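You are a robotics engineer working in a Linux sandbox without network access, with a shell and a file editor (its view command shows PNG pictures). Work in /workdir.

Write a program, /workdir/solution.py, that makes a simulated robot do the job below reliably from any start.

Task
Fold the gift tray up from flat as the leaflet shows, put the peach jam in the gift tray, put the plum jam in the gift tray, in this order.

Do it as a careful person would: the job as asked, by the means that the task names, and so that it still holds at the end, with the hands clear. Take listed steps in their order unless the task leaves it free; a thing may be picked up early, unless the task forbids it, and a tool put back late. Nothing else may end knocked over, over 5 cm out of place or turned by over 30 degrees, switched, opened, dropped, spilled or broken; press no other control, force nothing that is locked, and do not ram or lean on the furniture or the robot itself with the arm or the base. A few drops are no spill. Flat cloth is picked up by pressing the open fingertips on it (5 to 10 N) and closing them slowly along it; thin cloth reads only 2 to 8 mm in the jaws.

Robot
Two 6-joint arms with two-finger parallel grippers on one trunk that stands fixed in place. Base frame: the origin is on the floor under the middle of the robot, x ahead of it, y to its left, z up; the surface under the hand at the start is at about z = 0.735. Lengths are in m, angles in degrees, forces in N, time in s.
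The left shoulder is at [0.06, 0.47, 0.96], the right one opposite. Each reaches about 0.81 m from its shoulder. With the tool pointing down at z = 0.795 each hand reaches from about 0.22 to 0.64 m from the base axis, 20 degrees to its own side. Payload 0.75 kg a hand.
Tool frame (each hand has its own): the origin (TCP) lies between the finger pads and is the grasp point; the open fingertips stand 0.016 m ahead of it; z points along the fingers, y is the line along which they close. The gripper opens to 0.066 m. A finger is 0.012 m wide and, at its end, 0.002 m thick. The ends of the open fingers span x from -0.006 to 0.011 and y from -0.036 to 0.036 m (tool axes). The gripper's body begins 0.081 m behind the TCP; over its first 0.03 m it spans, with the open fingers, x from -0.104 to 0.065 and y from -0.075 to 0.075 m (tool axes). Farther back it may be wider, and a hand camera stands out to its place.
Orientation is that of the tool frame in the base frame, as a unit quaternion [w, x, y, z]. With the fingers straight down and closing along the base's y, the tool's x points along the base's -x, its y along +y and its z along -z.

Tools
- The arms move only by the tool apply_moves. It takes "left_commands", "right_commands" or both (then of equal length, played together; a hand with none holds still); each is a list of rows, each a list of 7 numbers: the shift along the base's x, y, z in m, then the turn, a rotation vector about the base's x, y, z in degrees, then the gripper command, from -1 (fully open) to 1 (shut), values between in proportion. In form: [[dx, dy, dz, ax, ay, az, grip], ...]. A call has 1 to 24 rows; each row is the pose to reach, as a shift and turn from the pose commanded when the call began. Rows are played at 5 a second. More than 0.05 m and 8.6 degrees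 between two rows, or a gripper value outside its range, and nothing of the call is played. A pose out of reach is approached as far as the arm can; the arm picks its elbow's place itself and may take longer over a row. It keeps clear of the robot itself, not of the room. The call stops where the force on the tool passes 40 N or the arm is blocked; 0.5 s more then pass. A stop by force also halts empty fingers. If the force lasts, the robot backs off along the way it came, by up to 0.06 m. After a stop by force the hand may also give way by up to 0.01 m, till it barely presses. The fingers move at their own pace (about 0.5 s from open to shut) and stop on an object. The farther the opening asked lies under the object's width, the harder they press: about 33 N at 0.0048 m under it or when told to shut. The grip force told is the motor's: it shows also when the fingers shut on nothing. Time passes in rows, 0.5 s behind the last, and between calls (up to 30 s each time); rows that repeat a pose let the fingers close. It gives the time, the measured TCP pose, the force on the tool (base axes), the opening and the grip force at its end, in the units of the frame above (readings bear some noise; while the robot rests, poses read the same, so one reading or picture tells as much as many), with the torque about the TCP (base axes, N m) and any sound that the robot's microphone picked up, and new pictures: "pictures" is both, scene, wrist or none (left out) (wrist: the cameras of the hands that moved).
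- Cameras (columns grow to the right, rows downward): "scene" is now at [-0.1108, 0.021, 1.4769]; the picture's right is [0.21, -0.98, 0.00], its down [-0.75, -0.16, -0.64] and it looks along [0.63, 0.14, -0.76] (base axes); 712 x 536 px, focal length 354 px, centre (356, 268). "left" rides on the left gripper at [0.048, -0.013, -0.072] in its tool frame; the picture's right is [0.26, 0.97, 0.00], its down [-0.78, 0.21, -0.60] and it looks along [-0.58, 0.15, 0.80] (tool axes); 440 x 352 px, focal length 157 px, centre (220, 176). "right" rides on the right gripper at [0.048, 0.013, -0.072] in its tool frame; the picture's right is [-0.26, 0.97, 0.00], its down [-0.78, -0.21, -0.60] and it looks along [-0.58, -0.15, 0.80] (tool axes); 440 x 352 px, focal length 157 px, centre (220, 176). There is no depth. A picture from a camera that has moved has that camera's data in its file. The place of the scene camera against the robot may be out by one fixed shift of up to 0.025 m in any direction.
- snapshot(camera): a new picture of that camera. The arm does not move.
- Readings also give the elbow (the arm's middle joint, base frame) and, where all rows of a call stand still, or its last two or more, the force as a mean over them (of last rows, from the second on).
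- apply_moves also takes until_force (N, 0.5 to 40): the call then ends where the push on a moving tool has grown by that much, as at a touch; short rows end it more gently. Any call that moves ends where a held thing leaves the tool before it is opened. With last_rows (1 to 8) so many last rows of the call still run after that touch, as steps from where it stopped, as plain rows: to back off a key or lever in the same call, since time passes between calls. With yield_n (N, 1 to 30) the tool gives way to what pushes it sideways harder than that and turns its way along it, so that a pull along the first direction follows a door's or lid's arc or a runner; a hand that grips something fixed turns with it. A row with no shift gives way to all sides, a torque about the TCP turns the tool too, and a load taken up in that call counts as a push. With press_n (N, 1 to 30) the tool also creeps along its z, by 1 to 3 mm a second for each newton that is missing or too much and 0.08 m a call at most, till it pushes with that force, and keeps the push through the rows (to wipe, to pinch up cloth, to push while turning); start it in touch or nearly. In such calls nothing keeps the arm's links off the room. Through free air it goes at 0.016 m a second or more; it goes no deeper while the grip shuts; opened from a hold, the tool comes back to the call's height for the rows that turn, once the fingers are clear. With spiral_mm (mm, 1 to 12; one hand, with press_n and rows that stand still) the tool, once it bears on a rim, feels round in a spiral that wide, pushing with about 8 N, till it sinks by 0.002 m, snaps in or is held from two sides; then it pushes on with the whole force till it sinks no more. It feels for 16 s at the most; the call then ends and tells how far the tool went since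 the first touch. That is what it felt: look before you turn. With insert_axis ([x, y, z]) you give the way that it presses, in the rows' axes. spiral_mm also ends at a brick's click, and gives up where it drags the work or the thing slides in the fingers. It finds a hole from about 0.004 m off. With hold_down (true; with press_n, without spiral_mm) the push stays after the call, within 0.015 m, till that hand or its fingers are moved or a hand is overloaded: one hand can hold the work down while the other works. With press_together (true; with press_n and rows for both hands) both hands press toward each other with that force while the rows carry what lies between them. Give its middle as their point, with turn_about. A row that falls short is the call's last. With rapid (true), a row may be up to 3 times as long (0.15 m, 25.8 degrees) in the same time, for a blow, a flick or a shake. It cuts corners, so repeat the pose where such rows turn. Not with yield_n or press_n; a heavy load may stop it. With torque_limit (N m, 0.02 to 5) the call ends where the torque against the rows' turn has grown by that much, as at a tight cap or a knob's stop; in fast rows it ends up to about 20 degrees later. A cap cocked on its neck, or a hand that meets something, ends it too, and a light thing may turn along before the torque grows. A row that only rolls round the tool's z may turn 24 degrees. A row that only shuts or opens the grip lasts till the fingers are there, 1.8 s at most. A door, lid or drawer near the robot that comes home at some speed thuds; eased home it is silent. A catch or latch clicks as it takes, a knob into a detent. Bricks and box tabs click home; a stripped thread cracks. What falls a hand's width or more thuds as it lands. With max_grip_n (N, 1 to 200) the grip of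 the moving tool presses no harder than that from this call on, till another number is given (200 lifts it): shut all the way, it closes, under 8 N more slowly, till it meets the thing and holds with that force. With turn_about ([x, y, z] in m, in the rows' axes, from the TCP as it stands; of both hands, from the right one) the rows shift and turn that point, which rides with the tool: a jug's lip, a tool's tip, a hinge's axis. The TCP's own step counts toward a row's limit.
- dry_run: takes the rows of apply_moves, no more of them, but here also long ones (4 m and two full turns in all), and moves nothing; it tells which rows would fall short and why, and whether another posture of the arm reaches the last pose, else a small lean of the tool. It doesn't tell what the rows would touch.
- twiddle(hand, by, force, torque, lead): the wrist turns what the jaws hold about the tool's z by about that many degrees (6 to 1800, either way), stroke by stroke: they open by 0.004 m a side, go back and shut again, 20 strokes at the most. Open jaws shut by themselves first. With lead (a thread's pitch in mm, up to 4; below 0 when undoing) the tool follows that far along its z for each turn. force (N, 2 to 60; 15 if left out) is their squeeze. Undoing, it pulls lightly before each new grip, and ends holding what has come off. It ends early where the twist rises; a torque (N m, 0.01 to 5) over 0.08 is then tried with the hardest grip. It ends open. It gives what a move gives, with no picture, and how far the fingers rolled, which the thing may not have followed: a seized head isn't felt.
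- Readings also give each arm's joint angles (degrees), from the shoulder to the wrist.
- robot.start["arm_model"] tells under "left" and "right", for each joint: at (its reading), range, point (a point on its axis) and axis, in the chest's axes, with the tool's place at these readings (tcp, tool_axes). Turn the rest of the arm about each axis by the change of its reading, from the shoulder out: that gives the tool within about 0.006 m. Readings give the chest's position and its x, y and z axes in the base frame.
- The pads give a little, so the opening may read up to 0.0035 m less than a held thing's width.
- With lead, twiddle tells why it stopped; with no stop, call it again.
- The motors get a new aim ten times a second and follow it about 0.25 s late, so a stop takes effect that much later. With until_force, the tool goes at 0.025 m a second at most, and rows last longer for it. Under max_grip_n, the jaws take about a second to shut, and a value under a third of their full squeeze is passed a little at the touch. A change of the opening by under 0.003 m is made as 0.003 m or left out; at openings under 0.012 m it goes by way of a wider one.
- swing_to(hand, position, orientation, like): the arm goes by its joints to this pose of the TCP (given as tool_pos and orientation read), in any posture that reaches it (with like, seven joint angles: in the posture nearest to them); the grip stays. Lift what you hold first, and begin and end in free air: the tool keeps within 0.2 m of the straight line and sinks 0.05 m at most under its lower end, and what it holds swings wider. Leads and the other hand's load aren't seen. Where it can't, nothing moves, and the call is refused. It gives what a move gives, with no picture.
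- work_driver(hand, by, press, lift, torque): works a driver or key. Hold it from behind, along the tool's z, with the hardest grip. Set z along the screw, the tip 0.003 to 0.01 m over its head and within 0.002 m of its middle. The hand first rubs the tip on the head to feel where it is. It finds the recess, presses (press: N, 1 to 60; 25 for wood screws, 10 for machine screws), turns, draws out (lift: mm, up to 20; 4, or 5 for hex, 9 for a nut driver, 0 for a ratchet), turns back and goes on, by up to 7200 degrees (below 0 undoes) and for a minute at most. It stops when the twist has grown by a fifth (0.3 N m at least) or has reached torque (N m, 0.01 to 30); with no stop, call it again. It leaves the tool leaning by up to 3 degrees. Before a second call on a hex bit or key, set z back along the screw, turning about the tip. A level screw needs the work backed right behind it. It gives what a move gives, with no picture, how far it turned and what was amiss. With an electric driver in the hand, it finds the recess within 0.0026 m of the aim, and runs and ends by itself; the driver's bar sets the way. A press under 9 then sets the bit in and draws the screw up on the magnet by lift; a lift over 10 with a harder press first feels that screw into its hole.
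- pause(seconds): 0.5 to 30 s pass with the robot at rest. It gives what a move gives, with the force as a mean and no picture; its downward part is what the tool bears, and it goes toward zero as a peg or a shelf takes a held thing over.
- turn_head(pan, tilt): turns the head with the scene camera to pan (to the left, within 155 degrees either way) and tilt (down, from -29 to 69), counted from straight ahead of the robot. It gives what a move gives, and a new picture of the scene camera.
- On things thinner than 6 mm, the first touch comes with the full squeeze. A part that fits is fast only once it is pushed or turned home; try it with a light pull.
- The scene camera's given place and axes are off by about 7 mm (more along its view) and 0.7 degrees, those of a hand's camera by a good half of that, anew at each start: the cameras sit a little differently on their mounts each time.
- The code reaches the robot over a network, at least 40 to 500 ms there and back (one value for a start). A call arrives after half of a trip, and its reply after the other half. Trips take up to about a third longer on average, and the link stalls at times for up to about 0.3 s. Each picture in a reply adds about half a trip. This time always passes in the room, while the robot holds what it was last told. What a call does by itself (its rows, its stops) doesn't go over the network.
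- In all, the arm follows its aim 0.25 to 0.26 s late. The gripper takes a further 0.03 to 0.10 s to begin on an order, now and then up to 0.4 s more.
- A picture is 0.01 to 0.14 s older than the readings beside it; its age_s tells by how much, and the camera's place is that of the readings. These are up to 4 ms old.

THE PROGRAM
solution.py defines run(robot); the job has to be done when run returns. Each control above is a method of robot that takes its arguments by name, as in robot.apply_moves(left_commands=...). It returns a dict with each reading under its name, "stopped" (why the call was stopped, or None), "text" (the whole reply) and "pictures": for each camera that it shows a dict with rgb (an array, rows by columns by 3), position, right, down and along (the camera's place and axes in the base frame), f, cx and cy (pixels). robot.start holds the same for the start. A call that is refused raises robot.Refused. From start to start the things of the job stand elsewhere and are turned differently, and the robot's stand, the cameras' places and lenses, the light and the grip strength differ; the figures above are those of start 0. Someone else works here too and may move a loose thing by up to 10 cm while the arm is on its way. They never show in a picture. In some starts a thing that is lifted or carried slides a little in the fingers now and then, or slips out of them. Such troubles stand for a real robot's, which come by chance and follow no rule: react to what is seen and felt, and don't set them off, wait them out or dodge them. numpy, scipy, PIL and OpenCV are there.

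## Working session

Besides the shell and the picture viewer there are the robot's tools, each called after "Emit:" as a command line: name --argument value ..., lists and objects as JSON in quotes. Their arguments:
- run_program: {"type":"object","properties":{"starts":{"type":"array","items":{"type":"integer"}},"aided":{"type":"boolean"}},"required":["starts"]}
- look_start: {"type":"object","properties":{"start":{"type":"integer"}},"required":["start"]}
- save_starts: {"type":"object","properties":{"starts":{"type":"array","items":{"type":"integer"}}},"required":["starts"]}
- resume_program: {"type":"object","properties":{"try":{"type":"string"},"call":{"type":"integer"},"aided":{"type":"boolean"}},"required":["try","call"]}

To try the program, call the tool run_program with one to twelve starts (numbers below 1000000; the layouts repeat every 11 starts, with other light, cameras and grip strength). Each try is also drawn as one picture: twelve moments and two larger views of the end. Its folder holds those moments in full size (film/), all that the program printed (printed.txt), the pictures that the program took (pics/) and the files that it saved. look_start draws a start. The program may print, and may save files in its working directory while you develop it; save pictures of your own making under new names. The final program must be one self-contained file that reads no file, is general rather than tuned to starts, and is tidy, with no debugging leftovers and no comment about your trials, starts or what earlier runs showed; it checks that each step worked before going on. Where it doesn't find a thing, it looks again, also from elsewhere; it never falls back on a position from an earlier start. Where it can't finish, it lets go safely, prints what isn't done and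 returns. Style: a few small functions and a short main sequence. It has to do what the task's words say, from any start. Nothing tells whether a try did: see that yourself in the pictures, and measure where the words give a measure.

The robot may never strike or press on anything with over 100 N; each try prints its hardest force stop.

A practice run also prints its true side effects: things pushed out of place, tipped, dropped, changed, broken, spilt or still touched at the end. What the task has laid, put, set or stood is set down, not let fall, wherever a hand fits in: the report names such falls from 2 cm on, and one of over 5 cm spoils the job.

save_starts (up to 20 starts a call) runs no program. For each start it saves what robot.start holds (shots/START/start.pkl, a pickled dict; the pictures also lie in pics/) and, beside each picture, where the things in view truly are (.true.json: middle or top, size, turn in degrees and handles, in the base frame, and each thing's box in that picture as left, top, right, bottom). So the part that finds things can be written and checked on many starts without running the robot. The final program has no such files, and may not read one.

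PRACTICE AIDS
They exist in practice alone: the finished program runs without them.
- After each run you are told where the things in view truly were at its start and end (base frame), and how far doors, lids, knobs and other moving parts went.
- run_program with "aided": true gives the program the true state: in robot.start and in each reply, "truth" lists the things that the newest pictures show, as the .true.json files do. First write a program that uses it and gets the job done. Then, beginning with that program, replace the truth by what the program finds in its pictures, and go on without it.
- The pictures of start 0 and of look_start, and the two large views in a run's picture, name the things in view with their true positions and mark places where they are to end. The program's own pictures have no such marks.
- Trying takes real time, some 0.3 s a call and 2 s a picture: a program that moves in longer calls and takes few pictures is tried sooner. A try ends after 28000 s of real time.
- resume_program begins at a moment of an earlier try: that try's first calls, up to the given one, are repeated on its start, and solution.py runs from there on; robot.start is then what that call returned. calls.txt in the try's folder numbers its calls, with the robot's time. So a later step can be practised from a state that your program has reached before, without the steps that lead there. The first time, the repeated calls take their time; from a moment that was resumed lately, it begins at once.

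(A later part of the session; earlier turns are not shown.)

Emit:
run_program --starts '[87802,756174,465038,591198,856750,760523,457408,714666,384733,917629,837110]'

```text
start 87802: the program ran to its end; ended at 644 s after 309 calls; force stops 0; side effects: none; picture: runs/129_start87802/film.png
truly, at the start (base frame, m): gift tray middle [0.42, -0.012, 0.736], turned -66.0 degrees; peach jam middle [0.559, 0.241, 0.782], turned 71.0 degrees; gift tray inside top [0.423, -0.01, 0.738], turned -66.0 degrees; plum jam middle [0.461, 0.292, 0.782], turned 51.0 degrees; small jam board middle [0.51, 0.267, 0.741], turned 63.0 degrees; gift tray front wall middle [0.344, -0.047, 0.736], turned to -0.0 degrees (shut 90.0, open 0.0); gift tray right front ear middle [0.393, -0.15, 0.736], turned to -0.0 degrees (shut 90.0, open 0.0); gift tray right outer wall middle [0.469, -0.121, 0.736], turned to 0.0 degrees (shut 90.0, open 0.0); gift tray left back ear middle [0.447, 0.126, 0.736], turned to 0.0 degrees (shut 90.0, open 0.0); gift tray left front ear middle [0.298, 0.058, 0.736], turned to -0.0 degrees (shut 90.0, open 0.0); gift tray right wall top middle [0.482, -0.148, 0.736], turned to -0.0 degrees (shut 90.0, open 0.0); gift tray left inner wall middle [0.345, 0.151, 0.736], turned to -0.0 degrees (shut 90.0, open 0.0); gift tray left wall top middle [0.358, 0.124, 0.736], turned to -0.0 degrees (shut 90.0, open 0.0); gift tray right inner wall middle [0.494, -0.175, 0.736], turned to -0.0 degrees (shut 90.0, open 0.0); gift tray left outer wall middle [0.37, 0.097, 0.736], turned to 0.0 degrees (shut 90.0, open 0.0); gift tray back wall middle [0.495, 0.022, 0.736], turned to -0.0 degrees (shut 90.0, open 0.0)
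truly, at the end (base frame, m): gift tray middle [0.347, -0.046, 0.736], turned -90.0 degrees; peach jam middle [0.345, -0.083, 0.773], turned 33.0 degrees; gift tray inside top [0.351, -0.046, 0.738], turned -90.0 degrees; plum jam middle [0.344, -0.007, 0.773], turned 16.0 degrees; small jam board middle [0.51, 0.267, 0.741], turned 63.0 degrees; gift tray right wall top middle [0.347, -0.136, 0.79], turned to 88.0 degrees (shut 90.0, open 0.0); gift tray right outer wall middle [0.347, -0.139, 0.763], turned to 89.5 degrees (shut 90.0, open 0.0); gift tray right inner wall middle [0.347, -0.132, 0.764], turned to 91.3 degrees (shut 90.0, open 0.0); gift tray right front ear middle [0.315, -0.136, 0.762], turned to 89.5 degrees (shut 90.0, open 0.0); gift tray left wall top middle [0.347, 0.045, 0.79], turned to 87.4 degrees (shut 90.0, open 0.0); gift tray left outer wall middle [0.347, 0.048, 0.763], turned to 89.5 degrees (shut 90.0, open 0.0); gift tray back wall middle [0.404, -0.046, 0.763], turned to 89.4 degrees (shut 90.0, open 0.0); gift tray left inner wall middle [0.347, 0.041, 0.764], turned to 91.8 degrees (shut 90.0, open 0.0); gift tray front wall middle [0.29, -0.046, 0.763], turned to 90.2 degrees (shut 90.0, open 0.0)
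truly, parts that move: gift tray front wall turns from 90 (shut) to 0 (open) degrees: -0 at the start, -0 to 158.9 on the way, 90.2 at the end; gift tray right front ear turns from 90 (shut) to 0 (open) degrees: -0 at the start, -72.2 to 145.5 on the way, 89.5 at the end; gift tray right outer wall turns from 90 (shut) to 0 (open) degrees: 0 at the start, 0 to 90.5 on the way, 89.5 at the end; gift tray left back ear turns from 90 (shut) to 0 (open) degrees: 0 at the start, -73.7 to 146 on the way, 89.5 at the end; gift tray left front ear turns from 90 (shut) to 0 (open) degrees: -0 at the start, -72.2 to 147.4 on the way, 89.5 at the end; gift tray right wall top turns from 90 (shut) to 0 (open) degrees: -0 at the start, -0.2 to 99.3 on the way, 88 at the end; gift tray left inner wall turns from 90 (shut) to 0 (open) degrees: -0 at the start, -0 to 109.2 on the way, 91.8 at the end; gift tray left wall top turns from 90 (shut) to 0 (open) degrees: -0 at the start, -0.1 to 98.9 on the way, 87.4 at the end
All done.

start 756174: the program ran to its end; ended at 636 s after 301 calls; force stops 0; side effects: none; picture: runs/129_start756174/film.png
truly, at the start (base frame, m): gift tray middle [0.464, -0.081, 0.736], turned -64.0 degrees; peach jam middle [0.624, 0.245, 0.782], turned 102.0 degrees; gift tray inside top [0.468, -0.08, 0.738], turned -64.0 degrees; plum jam middle [0.515, 0.237, 0.782], turned 82.0 degrees; gift tray front wall middle [0.389, -0.118, 0.736], turned to -0.0 degrees (shut 90.0, open 0.0); gift tray left front ear middle [0.341, -0.014, 0.736], turned to -0.0 degrees (shut 90.0, open 0.0); gift tray left outer wall middle [0.412, 0.027, 0.736], turned to 0.0 degrees (shut 90.0, open 0.0); gift tray left wall top middle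 [0.399, 0.053, 0.736], turned to -0.0 degrees (shut 90.0, open 0.0); gift tray left inner wall middle [0.386, 0.08, 0.736], turned to -0.0 degrees (shut 90.0, open 0.0); gift tray right front ear middle [0.44, -0.22, 0.736], turned to -0.0 degrees (shut 90.0, open 0.0); gift tray left back ear middle [0.488, 0.057, 0.736], turned to 0.0 degrees (shut 90.0, open 0.0); gift tray back wall middle [0.539, -0.045, 0.736], turned to -0.0 degrees (shut 90.0, open 0.0); gift tray right outer wall middle [0.516, -0.189, 0.736], turned to 0.0 degrees (shut 90.0, open 0.0); gift tray right wall top middle [0.529, -0.216, 0.736], turned to -0.0 degrees (shut 90.0, open 0.0); gift tray right back ear middle [0.588, -0.149, 0.736], turned to -0.0 degrees (shut 90.0, open 0.0); gift tray right inner wall middle [0.542, -0.243, 0.736], turned to -0.0 degrees (shut 90.0, open 0.0)
truly, at the end (base frame, m): gift tray middle [0.347, -0.049, 0.736], turned -89.0 degrees; peach jam middle [0.348, -0.089, 0.773], turned 61.0 degrees; gift tray inside top [0.351, -0.049, 0.738], turned -89.0 degrees; plum jam middle [0.343, -0.006, 0.773], turned 50.0 degrees; gift tray right wall top middle [0.348, -0.139, 0.79], turned to 88.4 degrees (shut 90.0, open 0.0); gift tray right outer wall middle [0.348, -0.142, 0.763], turned to 89.5 degrees (shut 90.0, open 0.0); small jam board middle [0.569, 0.241, 0.741], turned 94.0 degrees; gift tray right inner wall middle [0.348, -0.135, 0.764], turned to 90.8 degrees (shut 90.0, open 0.0); gift tray right front ear middle [0.316, -0.139, 0.762], turned to 89.5 degrees (shut 90.0, open 0.0); gift tray left wall top middle [0.345, 0.041, 0.789], turned to 89.1 degrees (shut 90.0, open 0.0); gift tray left outer wall middle [0.345, 0.045, 0.763],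 turned to 89.5 degrees (shut 90.0, open 0.0); gift tray back wall middle [0.403, -0.048, 0.763], turned to 89.4 degrees (shut 90.0, open 0.0); gift tray front wall middle [0.29, -0.05, 0.763], turned to 90.1 degrees (shut 90.0, open 0.0)
truly, parts that move: gift tray front wall turns from 90 (shut) to 0 (open) degrees: -0 at the start, -0 to 158.5 on the way, 90.1 at the end; gift tray left front ear turns from 90 (shut) to 0 (open) degrees: -0 at the start, -70.8 to 146.6 on the way, 89.5 at the end; gift tray left outer wall turns from 90 (shut) to 0 (open) degrees: 0 at the start, 0 to 90.5 on the way, 89.5 at the end; gift tray left wall top turns from 90 (shut) to 0 (open) degrees: -0 at the start, -0.1 to 98.4 on the way, 89.1 at the end; gift tray left inner wall turns from 90 (shut) to 0 (open) degrees: -0 at the start, -0 to 109 on the way, 90.1 at the end; gift tray right front ear turns from 90 (shut) to 0 (open) degrees: -0 at the start, -70.8 to 148.9 on the way, 89.5 at the end; gift tray left back ear turns from 90 (shut) to 0 (open) degrees: 0 at the start, -35.7 to 141.9 on the way, 89.5 at the end; gift tray back wall turns from 90 (shut) to 0 (open) degrees: -0 at the start, -0 to 148.7 on the way, 89.4 at the end
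All done.

start 465038: the program ran to its end; ended at 580 s after 285 calls; force stops 0; side effects: none; picture: runs/129_start465038/film.png
truly, at the start (base frame, m): gift tray middle [0.418, -0.121, 0.736], turned 35.0 degrees; peach jam middle [0.396, 0.23, 0.782], turned -37.0 degrees; gift tray inside top [0.416, -0.118, 0.738], turned 35.0 degrees; plum jam middle [0.475, 0.308, 0.782], turned -57.0 degrees; small jam board middle [0.436, 0.269, 0.741], turned -45.0 degrees; gift tray left back ear middle [0.278, -0.12, 0.736], turned to 0.0 degrees (shut 90.0, open 0.0); gift tray back wall middle [0.37, -0.053, 0.736], turned to -0.0 degrees (shut 90.0, open 0.0); gift tray left outer wall middle [0.32, -0.19, 0.736], turned to 0.0 degrees (shut 90.0, open 0.0); gift tray left wall top middle [0.296, -0.207, 0.736], turned to -0.0 degrees (shut 90.0, open 0.0); gift tray left inner wall middle [0.272, -0.224, 0.736], turned to -0.0 degrees (shut 90.0, open 0.0); gift tray left front ear middle [0.372, -0.254, 0.736], turned to -0.0 degrees (shut 90.0, open 0.0); gift tray front wall middle [0.466, -0.189, 0.736], turned to -0.0 degrees (shut 90.0, open 0.0); gift tray right back ear middle [0.465, 0.012, 0.736], turned to -0.0 degrees (shut 90.0, open 0.0); gift tray right outer wall middle [0.516, -0.051, 0.736], turned to 0.0 degrees (shut 90.0, open 0.0); gift tray right wall top middle [0.541, -0.034, 0.736], turned to -0.0 degrees (shut 90.0, open 0.0); gift tray right front ear middle [0.559, -0.121, 0.736], turned to -0.0 degrees (shut 90.0, open 0.0)
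truly, at the end (base frame, m): gift tray middle [0.346, -0.05, 0.736], turned -90.0 degrees; peach jam middle [0.347, -0.089, 0.773], turned -65.0 degrees; gift tray inside top [0.35, -0.05, 0.738], turned -90.0 degrees; plum jam middle [0.343, -0.009, 0.773], turned -95.0 degrees; small jam board middle [0.436, 0.269, 0.741], turned -45.0 degrees; gift tray right wall top middle [0.346, -0.14, 0.789], turned to 89.1 degrees (shut 90.0, open 0.0); gift tray right outer wall middle [0.346, -0.143, 0.763], turned to 89.5 degrees (shut 90.0, open 0.0); gift tray right inner wall middle [0.346, -0.136, 0.763], turned to 90.1 degrees (shut 90.0, open 0.0); gift tray right front ear middle [0.315, -0.14, 0.762], turned to 89.5 degrees (shut 90.0, open 0.0); gift tray left wall top middle [0.346, 0.041, 0.79], turned to 87.4 degrees (shut 90.0, open 0.0); gift tray back wall middle [0.403, -0.05, 0.763], turned to 89.4 degrees (shut 90.0, open 0.0); gift tray left outer wall middle [0.346, 0.044, 0.763], turned to 89.5 degrees (shut 90.0, open 0.0); gift tray front wall middle [0.29, -0.05, 0.763], turned to 90.2 degrees (shut 90.0, open 0.0); gift tray left inner wall middle [0.346, 0.037, 0.764], turned to 91.8 degrees (shut 90.0, open 0.0)
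truly, parts that move: gift tray left back ear turns from 90 (shut) to 0 (open) degrees: 0 at the start, -69.5 to 145.3 on the way, 89.5 at the end; gift tray back wall turns from 90 (shut) to 0 (open) degrees: -0 at the start, -0 to 158.1 on the way, 89.4 at the end; gift tray left outer wall turns from 90 (shut) to 0 (open) degrees: 0 at the start, 0 to 90.5 on the way, 89.5 at the end; gift tray left wall top turns from 90 (shut) to 0 (open) degrees: -0 at the start, -0 to 99.3 on the way, 87.4 at the end; gift tray left inner wall turns from 90 (shut) to 0 (open) degrees: -0 at the start, -0 to 109.7 on the way, 91.8 at the end; gift tray left front ear turns from 90 (shut) to 0 (open) degrees: -0 at the start, -59.5 to 147.3 on the way, 89.5 at the end; gift tray front wall turns from 90 (shut) to 0 (open) degrees: -0 at the start, -0 to 155.1 on the way, 90.2 at the end; gift tray right back ear turns from 90 (shut) to 0 (open) degrees: -0 at the start, -69.5 to 149 on the way, 89.5 at the end
All done.

start 591198: the program ran to its end; ended at 599 s after 311 calls; force stops 0; side effects: none; picture: runs/129_start591198/film.png
truly, at the start (base frame, m): gift tray middle [0.482, -0.06, 0.736], turned -79.0 degrees; peach jam middle [0.546, 0.294, 0.782], turned 128.0 degrees; gift tray inside top [0.486, -0.059, 0.738], turned -79.0 degrees; plum jam middle [0.451, 0.239, 0.782], turned 108.0 degrees; gift tray front wall middle [0.401, -0.076, 0.736], turned to -0.0 degrees (shut 90.0, open 0.0); gift tray right front ear middle [0.424, -0.188, 0.736], turned to -0.0 degrees (shut 90.0, open 0.0); small jam board middle [0.499, 0.266, 0.741], turned 120.0 degrees; gift tray left front ear middle [0.38, 0.037, 0.736], turned to -0.0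 degrees (shut 90.0, open 0.0); gift tray right outer wall middle [0.505, -0.178, 0.736], turned to 0.0 degrees (shut 90.0, open 0.0); gift tray left inner wall middle [0.448, 0.116, 0.736], turned to -0.0 degrees (shut 90.0, open 0.0); gift tray right wall top middle [0.511, -0.207, 0.736], turned to -0.0 degrees (shut 90.0, open 0.0); gift tray left wall top middle [0.453, 0.087, 0.736], turned to -0.0 degrees (shut 90.0, open 0.0); gift tray right inner wall middle [0.517, -0.236, 0.736], turned to -0.0 degrees (shut 90.0, open 0.0); gift tray left outer wall middle [0.459, 0.058, 0.736], turned to 0.0 degrees (shut 90.0, open 0.0); gift tray back wall middle [0.564, -0.044, 0.736], turned to -0.0 degrees (shut 90.0, open 0.0); gift tray right back ear middle [0.584, -0.157, 0.736], turned to -0.0 degrees (shut 90.0, open 0.0)
truly, at the end (base frame, m): gift tray middle [0.351, -0.044, 0.736], turned -89.0 degrees; peach jam middle [0.354, -0.085, 0.773], turned 86.0 degrees; gift tray inside top [0.355, -0.044, 0.738], turned -89.0 degrees; plum jam middle [0.353, -0.007, 0.773], turned 80.0 degrees; small jam board middle [0.499, 0.266, 0.741], turned 120.0 degrees; gift tray right wall top middle [0.352, -0.135, 0.789], turned to 90.0 degrees (shut 90.0, open 0.0); gift tray right outer wall middle [0.353, -0.138, 0.763], turned to 89.5 degrees (shut 90.0, open 0.0); gift tray right inner wall middle [0.352, -0.131, 0.763], turned to 89.2 degrees (shut 90.0, open 0.0); gift tray right front ear middle [0.321, -0.135, 0.762], turned to 89.5 degrees (shut 90.0, open 0.0); gift tray left wall top middle [0.35, 0.046, 0.789], turned to 89.4 degrees (shut 90.0, open 0.0); gift tray left outer wall middle [0.35, 0.049, 0.763], turned to 89.5 degrees (shut 90.0, open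 0.0); gift tray back wall middle [0.408, -0.044, 0.763], turned to 89.4 degrees (shut 90.0, open 0.0)
truly, parts that move: gift tray front wall turns from 90 (shut) to 0 (open) degrees: -0 at the start, -0 to 159.7 on the way, 90.2 at the end; gift tray right front ear turns from 90 (shut) to 0 (open) degrees: -0 at the start, -74.8 to 146.3 on the way, 89.5 at the end; gift tray left front ear turns from 90 (shut) to 0 (open) degrees: -0 at the start, -74.8 to 146.4 on the way, 89.5 at the end; gift tray right outer wall turns from 90 (shut) to 0 (open) degrees: 0 at the start, 0 to 90.5 on the way, 89.5 at the end; gift tray left inner wall turns from 90 (shut) to 0 (open) degrees: -0 at the start, -0 to 102.3 on the way, 89.9 at the end; gift tray right wall top turns from 90 (shut) to 0 (open) degrees: -0 at the start, -0 to 99.3 on the way, 90 at the end; gift tray left wall top turns from 90 (shut) to 0 (open) degrees: -0 at the start, -0.1 to 99.1 on the way, 89.4 at the end; gift tray right inner wall turns from 90 (shut) to 0 (open) degrees: -0 at the start, -0 to 100.5 on the way, 89.2 at the end
All done.

start 856750: the program ran to its end; ended at 609 s after 321 calls; force stops 0; side effects: none; picture: runs/129_start856750/film.png
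truly, at the start (base frame, m): gift tray middle [0.496, -0.041, 0.736], turned -59.0 degrees; peach jam middle [0.385, 0.29, 0.782], turned -121.0 degrees; gift tray inside top [0.5, -0.039, 0.738], turned -59.0 degrees; plum jam middle [0.47, 0.22, 0.782], turned -141.0 degrees; small jam board middle [0.428, 0.255, 0.741], turned -129.0 degrees; gift tray left inner wall middle [0.404, 0.113, 0.736], turned to -0.0 degrees (shut 90.0, open 0.0); gift tray left wall top middle [0.419, 0.087, 0.736], turned to -0.0 degrees (shut 90.0, open 0.0); gift tray left outer wall middle [0.435, 0.062, 0.736], turned to 0.0 degrees (shut 90.0, open 0.0); gift tray left back ear middle [0.508, 0.099, 0.736], turned to 0.0 degrees (shut 90.0, open 0.0); gift tray left front ear middle [0.367, 0.015, 0.736], turned to -0.0 degrees (shut 90.0, open 0.0); gift tray front wall middle [0.425, -0.084, 0.736], turned to -0.0 degrees (shut 90.0, open 0.0); gift tray right front ear middle [0.485, -0.181, 0.736], turned to -0.0 degrees (shut 90.0, open 0.0); gift tray back wall middle [0.568, 0.002, 0.736], turned to -0.0 degrees (shut 90.0, open 0.0); gift tray right outer wall middle [0.558, -0.144, 0.736], turned to 0.0 degrees (shut 90.0, open 0.0); gift tray right wall top middle [0.573, -0.17, 0.736], turned to -0.0 degrees (shut 90.0, open 0.0)
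truly, at the end (base frame, m): gift tray middle [0.344, -0.047, 0.736], turned -90.0 degrees; peach jam middle [0.343, -0.08, 0.773], turned -155.0 degrees; gift tray inside top [0.348, -0.047, 0.738], turned -90.0 degrees; plum jam middle [0.344, -0.009, 0.773], turned -169.0 degrees; small jam board middle [0.428, 0.255, 0.741], turned -129.0 degrees; gift tray right wall top middle [0.343, -0.137, 0.79], turned to 88.6 degrees (shut 90.0, open 0.0); gift tray right outer wall middle [0.343, -0.141, 0.763], turned to 89.5 degrees (shut 90.0, open 0.0); gift tray right inner wall middle [0.343, -0.134, 0.764], turned to 90.6 degrees (shut 90.0, open 0.0); gift tray right front ear middle [0.312, -0.137, 0.762], turned to 89.5 degrees (shut 90.0, open 0.0); gift tray left wall top middle [0.344, 0.043, 0.79], turned to 88.8 degrees (shut 90.0, open 0.0); gift tray left outer wall middle [0.344, 0.046, 0.763], turned to 89.5 degrees (shut 90.0, open 0.0); gift tray back wall middle [0.4, -0.047, 0.763], turned to 89.4 degrees (shut 90.0, open 0.0); gift tray left inner wall middle [0.344, 0.039, 0.764], turned to 90.4 degrees (shut 90.0, open 0.0); gift tray front wall middle [0.287, -0.047, 0.763], turned to 90.0 degrees (shut 90.0, open 0.0)
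truly, parts that move: gift tray left inner wall turns from 90 (shut) to 0 (open) degrees: -0 at the start, -0 to 107.2 on the way, 90.4 at the end; gift tray left wall top turns from 90 (shut) to 0 (open) degrees: -0 at the start, -0.1 to 99.3 on the way, 88.8 at the end; gift tray left outer wall turns from 90 (shut) to 0 (open) degrees: 0 at the start, 0 to 90.5 on the way, 89.5 at the end; gift tray left back ear turns from 90 (shut) to 0 (open) degrees: 0 at the start, -69.1 to 145.3 on the way, 89.5 at the end; gift tray left front ear turns from 90 (shut) to 0 (open) degrees: -0 at the start, -68.2 to 148.7 on the way, 89.5 at the end; gift tray front wall turns from 90 (shut) to 0 (open) degrees: -0 at the start, -0 to 157.7 on the way, 90 at the end; gift tray right front ear turns from 90 (shut) to 0 (open) degrees: -0 at the start, -68.2 to 146.2 on the way, 89.5 at the end; gift tray back wall turns from 90 (shut) to 0 (open) degrees: -0 at the start, -0 to 158 on the way, 89.4 at the end
All done.

start 760523: the program ran to its end; ended at 596 s after 287 calls; force stops 0; side effects: none; picture: runs/129_start760523/film.png
truly, at the start (base frame, m): gift tray middle [0.441, -0.145, 0.736], turned 56.0 degrees; peach jam middle [0.42, 0.238, 0.782], turned -74.0 degrees; gift tray inside top [0.438, -0.143, 0.738], turned 56.0 degrees; plum jam middle [0.529, 0.253, 0.782], turned -94.0 degrees; gift tray back wall middle [0.373, -0.098, 0.736], turned to -0.0 degrees (shut 90.0, open 0.0); gift tray left back ear middle [0.309, -0.194, 0.736], turned to 0.0 degrees (shut 90.0, open 0.0); gift tray left outer wall middle [0.374, -0.244, 0.736], turned to 0.0 degrees (shut 90.0, open 0.0); gift tray left wall top middle [0.357,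 -0.269, 0.736], turned to -0.0 degrees (shut 90.0, open 0.0); gift tray front wall middle [0.51, -0.192, 0.736], turned to -0.0 degrees (shut 90.0, open 0.0); gift tray left front ear middle [0.445, -0.286, 0.736], turned to -0.0 degrees (shut 90.0, open 0.0); gift tray left inner wall middle [0.341, -0.293, 0.736], turned to -0.0 degrees (shut 90.0, open 0.0); gift tray right back ear middle [0.438, -0.004, 0.736], turned to -0.0 degrees (shut 90.0, open 0.0); gift tray right outer wall middle [0.509, -0.046, 0.736], turned to 0.0 degrees (shut 90.0, open 0.0); gift tray right wall top middle [0.526, -0.021, 0.736], turned to -0.0 degrees (shut 90.0, open 0.0); gift tray right front ear middle [0.573, -0.096, 0.736], turned to -0.0 degrees (shut 90.0, open 0.0); gift tray right inner wall middle [0.542, 0.003, 0.736], turned to -0.0 degrees (shut 90.0, open 0.0)
truly, at the end (base frame, m): gift tray middle [0.347, -0.05, 0.736], turned -90.0 degrees; peach jam middle [0.349, -0.087, 0.773], turned -103.0 degrees; gift tray inside top [0.351, -0.05, 0.738], turned -90.0 degrees; plum jam middle [0.348, -0.007, 0.773], turned -128.0 degrees; small jam board middle [0.475, 0.245, 0.741], turned -82.0 degrees; gift tray right wall top middle [0.346, -0.14, 0.79], turned to 88.1 degrees (shut 90.0, open 0.0); gift tray right outer wall middle [0.346, -0.143, 0.763], turned to 89.5 degrees (shut 90.0, open 0.0); gift tray right inner wall middle [0.346, -0.136, 0.764], turned to 91.1 degrees (shut 90.0, open 0.0); gift tray right front ear middle [0.314, -0.139, 0.762], turned to 89.5 degrees (shut 90.0, open 0.0); gift tray left wall top middle [0.347, 0.041, 0.79], turned to 87.3 degrees (shut 90.0, open 0.0); gift tray left outer wall middle [0.347, 0.044, 0.763],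 turned to 89.5 degrees (shut 90.0, open 0.0); gift tray back wall middle [0.403, -0.05, 0.763], turned to 89.4 degrees (shut 90.0, open 0.0); gift tray left inner wall middle [0.347, 0.037, 0.764], turned to 92.0 degrees (shut 90.0, open 0.0); gift tray front wall middle [0.29, -0.049, 0.763], turned to 90.0 degrees (shut 90.0, open 0.0)
truly, parts that move: gift tray back wall turns from 90 (shut) to 0 (open) degrees: -0 at the start, -0 to 158.6 on the way, 89.4 at the end; gift tray left back ear turns from 90 (shut) to 0 (open) degrees: 0 at the start, -71.3 to 145.3 on the way, 89.5 at the end; gift tray left outer wall turns from 90 (shut) to 0 (open) degrees: 0 at the start, 0 to 90.5 on the way, 89.5 at the end; gift tray left wall top turns from 90 (shut) to 0 (open) degrees: -0 at the start, -0 to 99.3 on the way, 87.3 at the end; gift tray front wall turns from 90 (shut) to 0 (open) degrees: -0 at the start, -0 to 154.7 on the way, 90 at the end; gift tray left front ear turns from 90 (shut) to 0 (open) degrees: -0 at the start, -58.3 to 148.1 on the way, 89.5 at the end; gift tray left inner wall turns from 90 (shut) to 0 (open) degrees: -0 at the start, -0 to 109.8 on the way, 92 at the end; gift tray right back ear turns from 90 (shut) to 0 (open) degrees: -0 at the start, -71.3 to 145.9 on the way, 89.5 at the end
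All done.

start 457408: the program ran to its end; ended at 662 s after 298 calls; force stops 0; side effects: none; picture: runs/129_start457408/film.png
truly, at the start (base frame, m): gift tray middle [0.468, -0.049, 0.736], turned 126.0 degrees; peach jam middle [0.601, 0.229, 0.782], turned 91.0 degrees; gift tray inside top [0.465, -0.052, 0.738], turned 126.0 degrees; plum jam middle [0.492, 0.242, 0.782], turned 71.0 degrees; small jam board middle [0.546, 0.236, 0.741], turned 83.0 degrees; gift tray back wall middle [0.401, -0.099, 0.736], turned to -0.0 degrees (shut 90.0, open 0.0); gift tray right back ear middle [0.334, -0.006, 0.736], turned to -0.0 degrees (shut 90.0, open 0.0); gift tray right outer wall middle [0.397, 0.047, 0.736], turned to 0.0 degrees (shut 90.0, open 0.0); gift tray right front ear middle [0.466, 0.091, 0.736], turned to -0.0 degrees (shut 90.0, open 0.0); gift tray right wall top middle [0.379, 0.071, 0.736], turned to -0.0 degrees (shut 90.0, open 0.0); gift tray right inner wall middle [0.362, 0.095, 0.736], turned to -0.0 degrees (shut 90.0, open 0.0); gift tray left back ear middle [0.47, -0.19, 0.736], turned to 0.0 degrees (shut 90.0, open 0.0); gift tray front wall middle [0.535, 0.0, 0.736], turned to -0.0 degrees (shut 90.0, open 0.0); gift tray left outer wall middle [0.539, -0.146, 0.736], turned to 0.0 degrees (shut 90.0, open 0.0); gift tray left wall top middle [0.557, -0.17, 0.736], turned to -0.0 degrees (shut 90.0, open 0.0); gift tray left front ear middle [0.602, -0.093, 0.736], turned to -0.0 degrees (shut 90.0, open 0.0)
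truly, at the end (base frame, m): gift tray middle [0.346, -0.051, 0.736], turned 90.0 degrees; peach jam middle [0.347, -0.092, 0.773], turned 51.0 degrees; gift tray inside top [0.342, -0.051, 0.738], turned 90.0 degrees; plum jam middle [0.344, -0.011, 0.773], turned 32.0 degrees; gift tray left wall top middle [0.346, -0.141, 0.789], turned to 89.1 degrees (shut 90.0, open 0.0); small jam board middle [0.546, 0.236, 0.741], turned 83.0 degrees; gift tray left outer wall middle [0.346, -0.145, 0.763], turned to 89.5 degrees (shut 90.0, open 0.0); gift tray left inner wall middle [0.346, -0.138, 0.763], turned to 90.1 degrees (shut 90.0, open 0.0); gift tray left back ear middle [0.314, -0.141, 0.761], turned to 89.5 degrees (shut 90.0, open 0.0); gift tray right wall top middle [0.345, 0.039, 0.79], turned to 88.6 degrees (shut 90.0, open 0.0); gift tray right outer wall middle [0.345, 0.042, 0.763], turned to 89.5 degrees (shut 90.0, open 0.0); gift tray right inner wall middle [0.345, 0.035, 0.764], turned to 90.6 degrees (shut 90.0, open 0.0); gift tray front wall middle [0.402, -0.051, 0.763], turned to 89.4 degrees (shut 90.0, open 0.0)
truly, parts that move: gift tray back wall turns from 90 (shut) to 0 (open) degrees: -0 at the start, -0 to 155.5 on the way, 90.4 at the end; gift tray right back ear turns from 90 (shut) to 0 (open) degrees: -0 at the start, -61.1 to 151.9 on the way, 89.5 at the end; gift tray right outer wall turns from 90 (shut) to 0 (open) degrees: 0 at the start, 0 to 90.5 on the way, 89.5 at the end; gift tray right front ear turns from 90 (shut) to 0 (open) degrees: -0 at the start, -30.4 to 145.4 on the way, 89.5 at the end; gift tray right wall top turns from 90 (shut) to 0 (open) degrees: -0 at the start, -0.1 to 98.8 on the way, 88.6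 at the end; gift tray right inner wall turns from 90 (shut) to 0 (open) degrees: -0 at the start, -0 to 108.7 on the way, 90.6 at the end; gift tray left back ear turns from 90 (shut) to 0 (open) degrees: 0 at the start, -61.1 to 145 on the way, 89.5 at the end; gift tray front wall turns from 90 (shut) to 0 (open) degrees: -0 at the start, -0 to 147.5 on the way, 89.4 at the end
All done.

start 714666: the program ran to its end; ended at 546 s after 291 calls; force stops 1, the hardest at 40 N; side effects: none; picture: runs/129_start714666/film.png
truly, at the start (base frame, m): gift tray middle [0.42, -0.04, 0.736], turned 162.0 degrees; peach jam middle [0.447, 0.326, 0.782], turned -121.0 degrees; gift tray inside top [0.419, -0.044, 0.738], turned 162.0 degrees; plum jam middle [0.532, 0.256, 0.782], turned -141.0 degrees; gift tray right front ear middle [0.337, 0.073, 0.736], turned to -0.0 degrees (shut 90.0, open 0.0); small jam board middle [0.49, 0.291, 0.741], turned -129.0 degrees; gift tray front wall middle [0.447, 0.039, 0.736], turned to -0.0 degrees (shut 90.0, open 0.0); gift tray right outer wall middle [0.306, -0.003, 0.736], turned to 0.0 degrees (shut 90.0, open 0.0); gift tray right wall top middle [0.278, 0.007, 0.736], turned to -0.0 degrees (shut 90.0, open 0.0); gift tray right inner wall middle [0.25, 0.016, 0.736], turned to -0.0 degrees (shut 90.0, open 0.0); gift tray left front ear middle [0.555, 0.001, 0.736], turned to -0.0 degrees (shut 90.0, open 0.0); gift tray right back ear middle [0.286, -0.082, 0.736], turned to -0.0 degrees (shut 90.0, open 0.0); gift tray back wall middle [0.394, -0.119, 0.736], turned to -0.0 degrees (shut 90.0, open 0.0); gift tray left outer wall middle [0.534, -0.078, 0.736], turned to 0.0 degrees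 (shut 90.0, open 0.0); gift tray left wall top middle [0.562, -0.088, 0.736], turned to -0.0 degrees (shut 90.0, open 0.0)
truly, at the end (base frame, m): gift tray middle [0.347, -0.047, 0.736], turned 91.0 degrees; peach jam middle [0.346, -0.082, 0.773], turned -165.0 degrees; gift tray inside top [0.343, -0.047, 0.738], turned 91.0 degrees; plum jam middle [0.346, -0.01, 0.773], turned -177.0 degrees; small jam board middle [0.49, 0.291, 0.741], turned -129.0 degrees; gift tray left wall top middle [0.349, -0.137, 0.79], turned to 88.6 degrees (shut 90.0, open 0.0); gift tray left outer wall middle [0.349, -0.141, 0.763], turned to 89.5 degrees (shut 90.0, open 0.0); gift tray left inner wall middle [0.349, -0.134, 0.764], turned to 90.7 degrees (shut 90.0, open 0.0); gift tray left back ear middle [0.317, -0.138, 0.761], turned to 89.5 degrees (shut 90.0, open 0.0); gift tray right wall top middle [0.345, 0.043, 0.79], turned to 88.0 degrees (shut 90.0, open 0.0); gift tray right outer wall middle [0.345, 0.046, 0.763], turned to 89.5 degrees (shut 90.0, open 0.0); gift tray front wall middle [0.404, -0.046, 0.763], turned to 89.4 degrees (shut 90.0, open 0.0); gift tray back wall middle [0.291, -0.048, 0.763], turned to 90.4 degrees (shut 90.0, open 0.0); gift tray right inner wall middle [0.345, 0.039, 0.764], turned to 91.3 degrees (shut 90.0, open 0.0)
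truly, parts that move: gift tray right front ear turns from 90 (shut) to 0 (open) degrees: -0 at the start, -49.8 to 144.7 on the way, 89.5 at the end; gift tray front wall turns from 90 (shut) to 0 (open) degrees: -0 at the start, -0 to 152.3 on the way, 89.4 at the end; gift tray right outer wall turns from 90 (shut) to 0 (open) degrees: 0 at the start, 0 to 90.5 on the way, 89.5 at the end; gift tray right wall top turns from 90 (shut) to 0 (open) degrees: -0 at the start, -0.2 to 99 on the way, 88 at the end; gift tray right inner wall turns from 90 (shut) to 0 (open) degrees: -0 at the start, -0 to 108.8 on the way, 91.3 at the end; gift tray left front ear turns from 90 (shut) to 0 (open) degrees: -0 at the start, -49.8 to 146.5 on the way, 89.5 at the end; gift tray right back ear turns from 90 (shut) to 0 (open) degrees: -0 at the start, -63.2 to 147 on the way, 89.5 at the end; gift tray back wall turns from 90 (shut) to 0 (open) degrees: -0 at the start, -0 to 156.2 on the way, 90.4 at the end
Beginning anew: stopped in row 5 (left hand): the force on the tool passed its limit at 40 N (the readings are from after the stop); the commanded pose is now the measured one
All done.

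start 384733: the program ran to its end; ended at 625 s after 307 calls; force stops 0; side effects: none; picture: runs/129_start384733/film.png
truly, at the start (base frame, m): gift tray middle [0.451, -0.083, 0.736], turned 97.0 degrees; peach jam middle [0.389, 0.352, 0.782], turned -138.0 degrees; gift tray inside top [0.447, -0.084, 0.738], turned 97.0 degrees; plum jam middle [0.451, 0.261, 0.782], turned -158.0 degrees; gift tray back wall middle [0.369, -0.094, 0.736], turned to -0.0 degrees (shut 90.0, open 0.0); gift tray left back ear middle [0.385, -0.207, 0.736], turned to 0.0 degrees (shut 90.0, open 0.0); gift tray right back ear middle [0.355, 0.02, 0.736], turned to -0.0 degrees (shut 90.0, open 0.0); gift tray left outer wall middle [0.467, -0.202, 0.736], turned to 0.0 degrees (shut 90.0, open 0.0); gift tray right outer wall middle [0.436, 0.036, 0.736], turned to 0.0 degrees (shut 90.0, open 0.0); gift tray left wall top middle [0.47, -0.232, 0.736], turned to -0.0 degrees (shut 90.0, open 0.0); gift tray right inner wall middle [0.428, 0.095, 0.736], turned to -0.0 degrees (shut 90.0, open 0.0); small jam board middle [0.42, 0.306, 0.741], turned -146.0 degrees; gift tray front wall middle [0.534, -0.072, 0.736], turned to -0.0 degrees (shut 90.0, open 0.0); gift tray right wall top middle [0.432, 0.066, 0.736], turned to -0.0 degrees (shut 90.0, open 0.0); gift tray left inner wall middle [0.474, -0.261, 0.736], turned to -0.0 degrees (shut 90.0, open 0.0); gift tray left front ear middle [0.547, -0.186, 0.736], turned to -0.0 degrees (shut 90.0, open 0.0)
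truly, at the end (base frame, m): gift tray middle [0.347, -0.049, 0.736], turned 90.0 degrees; peach jam middle [0.346, -0.086, 0.773], turned 178.0 degrees; gift tray inside top [0.343, -0.049, 0.738], turned 90.0 degrees; plum jam middle [0.342, -0.007, 0.773], turned 171.0 degrees; small jam board middle [0.42, 0.306, 0.741], turned -146.0 degrees; gift tray left wall top middle [0.348, -0.139, 0.79], turned to 88.3 degrees (shut 90.0, open 0.0); gift tray left outer wall middle [0.348, -0.142, 0.763], turned to 89.5 degrees (shut 90.0, open 0.0); gift tray left inner wall middle [0.347, -0.135, 0.764], turned to 90.9 degrees (shut 90.0, open 0.0); gift tray left back ear middle [0.316, -0.139, 0.762], turned to 89.5 degrees (shut 90.0, open 0.0); gift tray right wall top middle [0.346, 0.041, 0.79], turned to 88.8 degrees (shut 90.0, open 0.0); gift tray front wall middle [0.404, -0.048, 0.763], turned to 89.4 degrees (shut 90.0, open 0.0); gift tray right outer wall middle [0.346, 0.045, 0.763], turned to 89.5 degrees (shut 90.0, open 0.0); gift tray back wall middle [0.29, -0.049, 0.763], turned to 90.1 degrees (shut 90.0, open 0.0); gift tray right inner wall middle [0.346, 0.038, 0.764], turned to 90.4 degrees (shut 90.0, open 0.0)
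truly, parts that move: gift tray back wall turns from 90 (shut) to 0 (open) degrees: -0 at the start, -0 to 158.3 on the way, 90.1 at the end; gift tray left back ear turns from 90 (shut) to 0 (open) degrees: 0 at the start, -70.1 to 146.5 on the way, 89.5 at the end; gift tray right back ear turns from 90 (shut) to 0 (open) degrees: -0 at the start, -70.1 to 147.3 on the way, 89.5 at the end; gift tray left outer wall turns from 90 (shut) to 0 (open) degrees: 0 at the start, 0 to 90.5 on the way, 89.5 at the end; gift tray right outer wall turns from 90 (shut) to 0 (open) degrees: 0 at the start, -0.1 to 90.5 on the way, 89.5 at the end; gift tray left wall top turns from 90 (shut) to 0 (open) degrees: -0 at the start, -0 to 99.3 on the way, 88.3 at the end; gift tray right inner wall turns from 90 (shut) to 0 (open) degrees: -0 at the start, -0 to 109.8 on the way, 90.4 at the end; gift tray front wall turns from 90 (shut) to 0 (open) degrees: -0 at the start, -0 to 150.7 on the way, 89.4 at the end
All done.

start 917629: the program ran to its end; ended at 676 s after 355 calls; force stops 3, the hardest at 40 N; side effects: none; picture: runs/129_start917629/film.png
truly, at the start (base frame, m): gift tray middle [0.451, -0.143, 0.736], turned -86.0 degrees; peach jam middle [0.42, 0.232, 0.782], turned -79.0 degrees; gift tray inside top [0.455, -0.143, 0.738], turned -86.0 degrees; plum jam middle [0.529, 0.239, 0.782], turned -99.0 degrees; gift tray front wall middle [0.368, -0.148, 0.736], turned to -0.0 degrees (shut 90.0, open 0.0); gift tray left front ear middle [0.363, -0.034, 0.736], turned to -0.0 degrees (shut 90.0, open 0.0); gift tray right front ear middle [0.377, -0.263, 0.736], turned to -0.0 degrees (shut 90.0, open 0.0); gift tray left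 outer wall middle [0.444, -0.023, 0.736], turned to 0.0 degrees (shut 90.0, open 0.0); gift tray left wall top middle [0.442, 0.006, 0.736], turned to -0.0 degrees (shut 90.0, open 0.0); gift tray right outer wall middle [0.459, -0.263, 0.736], turned to 0.0 degrees (shut 90.0, open 0.0); gift tray left inner wall middle [0.44, 0.036, 0.736], turned to -0.0 degrees (shut 90.0, open 0.0); gift tray back wall middle [0.534, -0.138, 0.736], turned to -0.0 degrees (shut 90.0, open 0.0); gift tray right wall top middle [0.46, -0.293, 0.736], turned to -0.0 degrees (shut 90.0, open 0.0); gift tray left back ear middle [0.526, -0.024, 0.736], turned to 0.0 degrees (shut 90.0, open 0.0); small jam board middle [0.475, 0.235, 0.741], turned -87.0 degrees; gift tray right inner wall middle [0.462, -0.322, 0.736], turned to -0.0 degrees (shut 90.0, open 0.0)
truly, at the end (base frame, m): gift tray middle [0.35, -0.05, 0.736], turned -90.0 degrees; peach jam middle [0.349, -0.088, 0.773], turned -108.0 degrees; gift tray inside top [0.354, -0.05, 0.738], turned -90.0 degrees; plum jam middle [0.348, -0.01, 0.773], turned -132.0 degrees; small jam board middle [0.474, 0.235, 0.741], turned -87.0 degrees; gift tray right wall top middle [0.349, -0.14, 0.79], turned to 88.9 degrees (shut 90.0, open 0.0); gift tray right outer wall middle [0.349, -0.143, 0.763], turned to 89.5 degrees (shut 90.0, open 0.0); gift tray right inner wall middle [0.349, -0.136, 0.764], turned to 90.4 degrees (shut 90.0, open 0.0); gift tray right front ear middle [0.317, -0.14, 0.761], turned to 89.5 degrees (shut 90.0, open 0.0); gift tray left wall top middle [0.35, 0.041, 0.789], turned to 90.2 degrees (shut 90.0, open 0.0); gift tray left outer wall middle [0.35, 0.044, 0.763], turned to 89.5 degrees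 (shut 90.0, open 0.0); gift tray back wall middle [0.406, -0.05, 0.763], turned to 89.4 degrees (shut 90.0, open 0.0); gift tray left inner wall middle [0.35, 0.037, 0.763], turned to 89.0 degrees (shut 90.0, open 0.0); gift tray front wall middle [0.293, -0.049, 0.763], turned to 90.3 degrees (shut 90.0, open 0.0)
truly, parts that move: gift tray front wall turns from 90 (shut) to 0 (open) degrees: -0 at the start, -0 to 159.1 on the way, 90.3 at the end; gift tray left front ear turns from 90 (shut) to 0 (open) degrees: -0 at the start, -72.7 to 147.2 on the way, 89.5 at the end; gift tray right front ear turns from 90 (shut) to 0 (open) degrees: -0 at the start, -72.7 to 147.2 on the way, 89.5 at the end; gift tray left outer wall turns from 90 (shut) to 0 (open) degrees: 0 at the start, 0 to 90.5 on the way, 89.5 at the end; gift tray left wall top turns from 90 (shut) to 0 (open) degrees: -0 at the start, -0.1 to 99.5 on the way, 90.2 at the end; gift tray right outer wall turns from 90 (shut) to 0 (open) degrees: 0 at the start, 0 to 90.5 on the way, 89.5 at the end; gift tray left inner wall turns from 90 (shut) to 0 (open) degrees: -0 at the start, -0 to 109.3 on the way, 89 at the end; gift tray back wall turns from 90 (shut) to 0 (open) degrees: -0 at the start, -0 to 158.7 on the way, 89.4 at the end
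Beginning anew: stopped in row 8 (right hand): the force on the tool passed its limit at 40 N (the readings are from after the stop); the commanded pose is now the measured one
Beginning anew: stopped in row 7 (right hand): the force on the tool passed its limit at 40 N (the readings are from after the stop); the commanded pose is now the measured one
Beginning anew: stopped in row 7 (right hand): the force on the tool passed its limit at 40 N (the readings are from after the stop); the commanded pose is now the measured one
All done.

start 837110: the program ran to its end; ended at 594 s after 323 calls; force stops 0; side effects: none; picture: runs/129_start837110/film.png
truly, at the start (base frame, m): gift tray middle [0.462, -0.069, 0.736], turned -54.0 degrees; peach jam middle [0.392, 0.224, 0.782], turned -37.0 degrees; gift tray inside top [0.465, -0.067, 0.738], turned -54.0 degrees; plum jam middle [0.469, 0.303, 0.782], turned -57.0 degrees; gift tray front wall middle [0.395, -0.118, 0.736], turned to -0.0 degrees (shut 90.0, open 0.0); gift tray right front ear middle [0.463, -0.21, 0.736], turned to -0.0 degrees (shut 90.0, open 0.0); gift tray left front ear middle [0.328, -0.024, 0.736], turned to -0.0 degrees (shut 90.0, open 0.0); gift tray right outer wall middle [0.532, -0.166, 0.736], turned to 0.0 degrees (shut 90.0, open 0.0); small jam board middle [0.431, 0.263, 0.741], turned -45.0 degrees; gift tray left outer wall middle [0.391, 0.028, 0.736], turned to 0.0 degrees (shut 90.0, open 0.0); gift tray right wall top middle [0.55, -0.19, 0.736], turned to -0.0 degrees (shut 90.0, open 0.0); gift tray back wall middle [0.529, -0.02, 0.736], turned to -0.0 degrees (shut 90.0, open 0.0); gift tray left wall top middle [0.374, 0.052, 0.736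], turned to -0.0 degrees (shut 90.0, open 0.0); gift tray right inner wall middle [0.567, -0.214, 0.736], turned to -0.0 degrees (shut 90.0, open 0.0); gift tray right back ear middle [0.595, -0.114, 0.736], turned to -0.0 degrees (shut 90.0, open 0.0); gift tray left inner wall middle [0.357, 0.076, 0.736], turned to -0.0 degrees (shut 90.0, open 0.0)
truly, at the end (base frame, m): gift tray middle [0.346, -0.05, 0.736], turned -91.0 degrees; peach jam middle [0.347, -0.089, 0.773], turned -63.0 degrees; gift tray inside top [0.35, -0.05, 0.738], turned -91.0 degrees; plum jam middle [0.347, -0.008, 0.773], turned -94.0 degrees; small jam board middle [0.431, 0.263, 0.741], turned -45.0 degrees; gift tray right wall top middle [0.344, -0.14, 0.79], turned to 88.4 degrees (shut 90.0, open 0.0); gift tray right outer wall middle [0.344, -0.143, 0.763], turned to 89.5 degrees (shut 90.0, open 0.0); gift tray right inner wall middle [0.344, -0.136, 0.764], turned to 90.8 degrees (shut 90.0, open 0.0); gift tray right front ear middle [0.313, -0.139, 0.762], turned to 89.5 degrees (shut 90.0, open 0.0); gift tray left wall top middle [0.347, 0.04, 0.789], turned to 90.3 degrees (shut 90.0, open 0.0); gift tray back wall middle [0.403, -0.051, 0.763], turned to 89.4 degrees (shut 90.0, open 0.0); gift tray left outer wall middle [0.347, 0.044, 0.763], turned to 89.5 degrees (shut 90.0, open 0.0); gift tray front wall middle [0.289, -0.049, 0.763], turned to 90.1 degrees (shut 90.0, open 0.0); gift tray left inner wall middle [0.347, 0.037, 0.763], turned to 89.0 degrees (shut 90.0, open 0.0)
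truly, parts that move: gift tray front wall turns from 90 (shut) to 0 (open) degrees: -0 at the start, -0 to 158.9 on the way, 90.1 at the end; gift tray right front ear turns from 90 (shut) to 0 (open) degrees: -0 at the start, -72.1 to 146.4 on the way, 89.5 at the end; gift tray left front ear turns from 90 (shut) to 0 (open) degrees: -0 at the start, -72.1 to 146.6 on the way, 89.5 at the end; gift tray right outer wall turns from 90 (shut) to 0 (open) degrees: 0 at the start, 0 to 90.5 on the way, 89.5 at the end; gift tray left outer wall turns from 90 (shut) to 0 (open) degrees: 0 at the start, 0 to 90.5 on the way, 89.5 at the end; gift tray right wall top turns from 90 (shut) to 0 (open) degrees: -0 at the start, -0 to 99.3 on the way, 88.4 at the end; gift tray back wall turns from 90 (shut) to 0 (open) degrees: -0 at the start, -0 to 159.2 on the way, 89.4 at the end; gift tray left wall top turns from 90 (shut) to 0 (open) degrees: -0 at the start, -0.1 to 99.1 on the way, 90.3 at the end
All done.
```

```bash
cd /workdir/runs/129_start917629; ls; grep -n -i "stop" calls.txt | cut -c1-260 | head; head -3 calls.txt | cut -c1-300
```

```text
calls.txt
film
film.png
pics
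printed.txt
solution.py
1 1.7 s swing_to
2 3.3 s swing_to
3 4.5 s turn_head
```

View /workdir/runs/129_start917629/film.png

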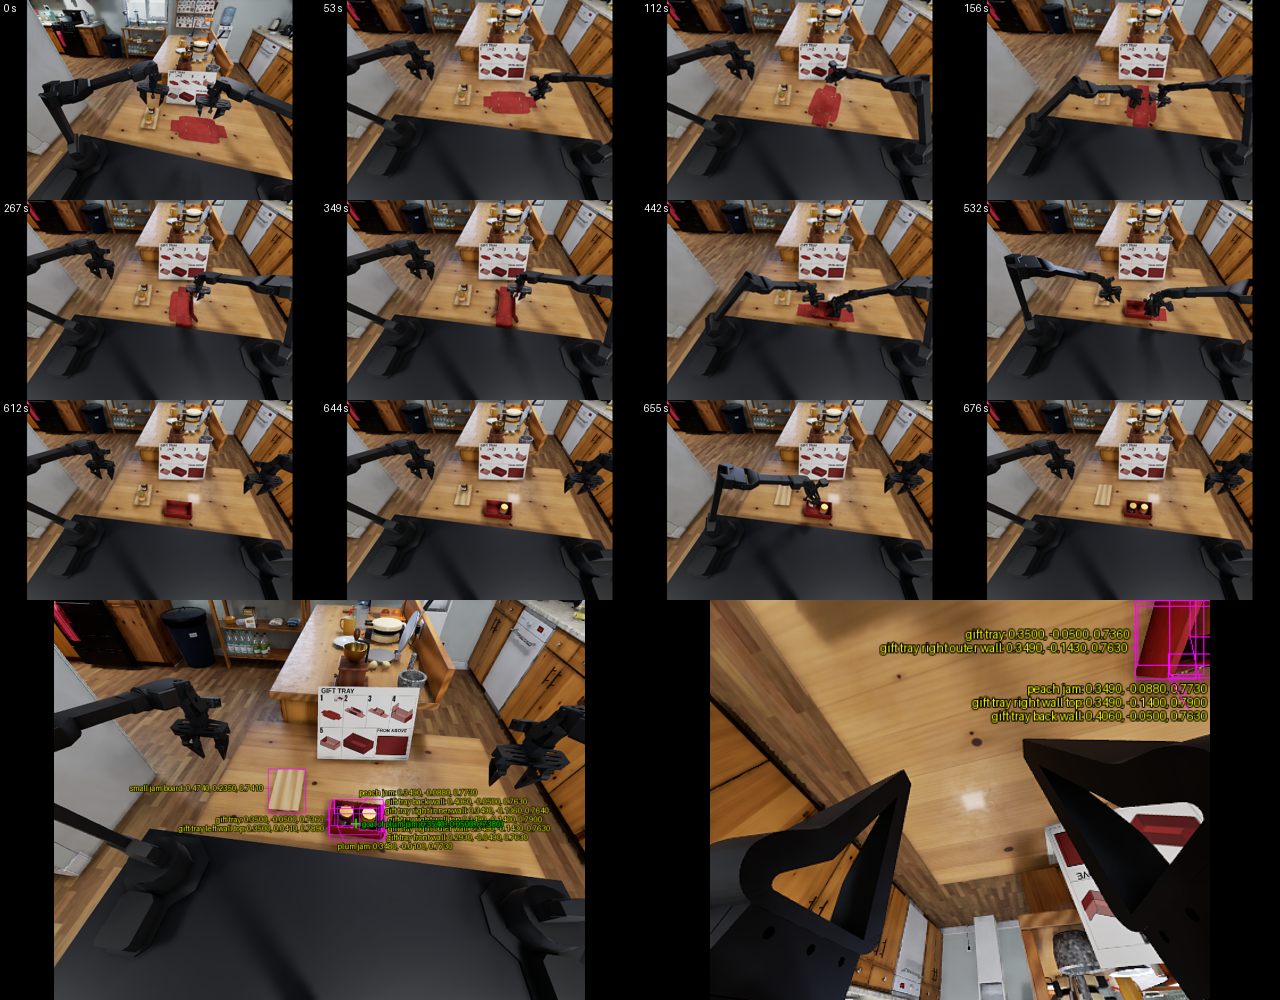

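```bash
cd /workdir/runs/129_start917629; head -95 calls.txt | awk '{printf "%s:%s:%s ", $1, $2, substr($4,1,5)}'; echo; ls pics | grep png | head -40 | tr '\n' ' '; echo; ls film; cd ..; for d in 1[12]*_start*; do s=${d##*start}; if [ $((s % 11)) = 9 ] && [ -f $d/dbg.txt ]; then echo $d; sed -E 's/ +/ /g; s/\[ /[/g' $d/dbg.txt | grep -E "STEP|shove|drag|stopped" | head -12 | cut -c1-110; fi; done
```

```text
1:1.7:swing 2:3.3:swing 3:4.5:turn_ 4:4.7:snaps 5:9.5:apply 6:11.9:apply 7:12.0:snaps 8:12.2:snaps 9:12.4:snaps 10:14.9:apply 11:17.1:apply 12:18.9:apply 13:20.7:apply 14:21.9:apply 15:22.7:swing 16:26.9:apply 17:28.2:apply 18:29.0:swing 19:31.2:apply 20:31.3:snaps 21:36.0:apply 22:38.4:apply 23:38.5:snaps 24:38.7:snaps 25:38.9:snaps 26:41.2:apply 27:43.2:apply 28:45.0:apply 29:46.8:apply 30:48.0:apply 31:48.9:swing 32:52.7:apply 33:53.9:apply 34:54.8:swing 35:57.4:apply 36:57.5:snaps 37:62.2:apply 38:64.6:apply 39:64.7:snaps 40:64.9:snaps 41:65.1:snaps 42:67.2:apply 43:69.2:apply 44:71.0:apply 45:72.8:apply 46:74.1:apply 47:74.9:swing 48:78.8:apply 49:80.0:apply 50:80.8:swing 51:83.0:apply 52:83.1:snaps 53:87.8:apply 54:90.2:apply 55:90.3:snaps 56:90.5:snaps 57:90.7:snaps 58:92.8:apply 59:98.2:apply 60:103.8:apply 61:105.6:apply 62:105.7:snaps 63:105.8:snaps 64:106.0:snaps 65:107.3:apply 66:108.2:swing 67:112.4:apply 68:113.6:apply 69:114.4:swing 70:118.4:apply 71:122.9:apply 72:126.5:apply 73:126.6:snaps 74:126.8:snaps 75:126.9:snaps 76:129.0:apply 77:132.2:apply 78:134.2:apply 79:134.2:snaps 80:134.4:snaps 81:134.6:snaps 82:136.1:apply 83:136.9:swing 84:139.8:apply 85:141.0:apply 86:141.8:swing 87:147.1:apply 88:147.2:snaps 89:147.3:snaps 90:147.5:snaps 91:149.6:apply 92:151.4:apply 93:152.9:apply 94:153.7:apply 95:154.8:apply 
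000_left.png 000_right.png 000_scene.png 003_scene.png 004_scene.png 008_scene.png 009_left.png 010_right.png 024_scene.png 028_scene.png 029_left.png 030_right.png 043_scene.png 047_scene.png 048_left.png 049_right.png 062_scene.png 066_scene.png 067_left.png 068_right.png 075_scene.png 076_left.png 077_right.png 089_scene.png 090_left.png 091_right.png 096_scene.png 097_left.png 098_right.png 106_scene.png 107_right.png 108_left.png 128_scene.png 129_right.png 147_scene.png 148_right.png 155_scene.png 156_right.png 163_scene.png 164_right.png 
00_0s.png
01_53s.png
02_112s.png
03_156s.png
04_267s.png
05_349s.png
06_442s.png
07_532s.png
08_612s.png
09_644s.png
10_655s.png
11_676s.png
114_start372
STEP #2 fold_tray
STEP #4 shove_blank
 #10 l shove_blank [94 79 5] d [0 -3 -1] F18 w0.0 | (451 -143 -86) 
 #10 r shove_blank [-24 -246 5] d [1 0 1] F5 w0.0 | (451 -143 -86) 
 #13 l shove_blank [-163 57 5] d [14 -8 -1] F15 w0.0 | (420 -61 1) 
 #13 r shove_blank [149 -43 5] d [-1 -2 3] F13 w0.0 | (420 -61 1) 
 #14 l shove_blank [-170 63 85] d [8 -7 -8] F7 w0.0 | (419 -61 1) 
 #14 r shove_blank [156 -49 85] d [0 -2 7] F6 w0.0 | (419 -61 1) 
STEP #17 fold_wall right
STEP #75 carry_tray
STEP #86 fold_wall left
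STEP #115 carry_tray
```

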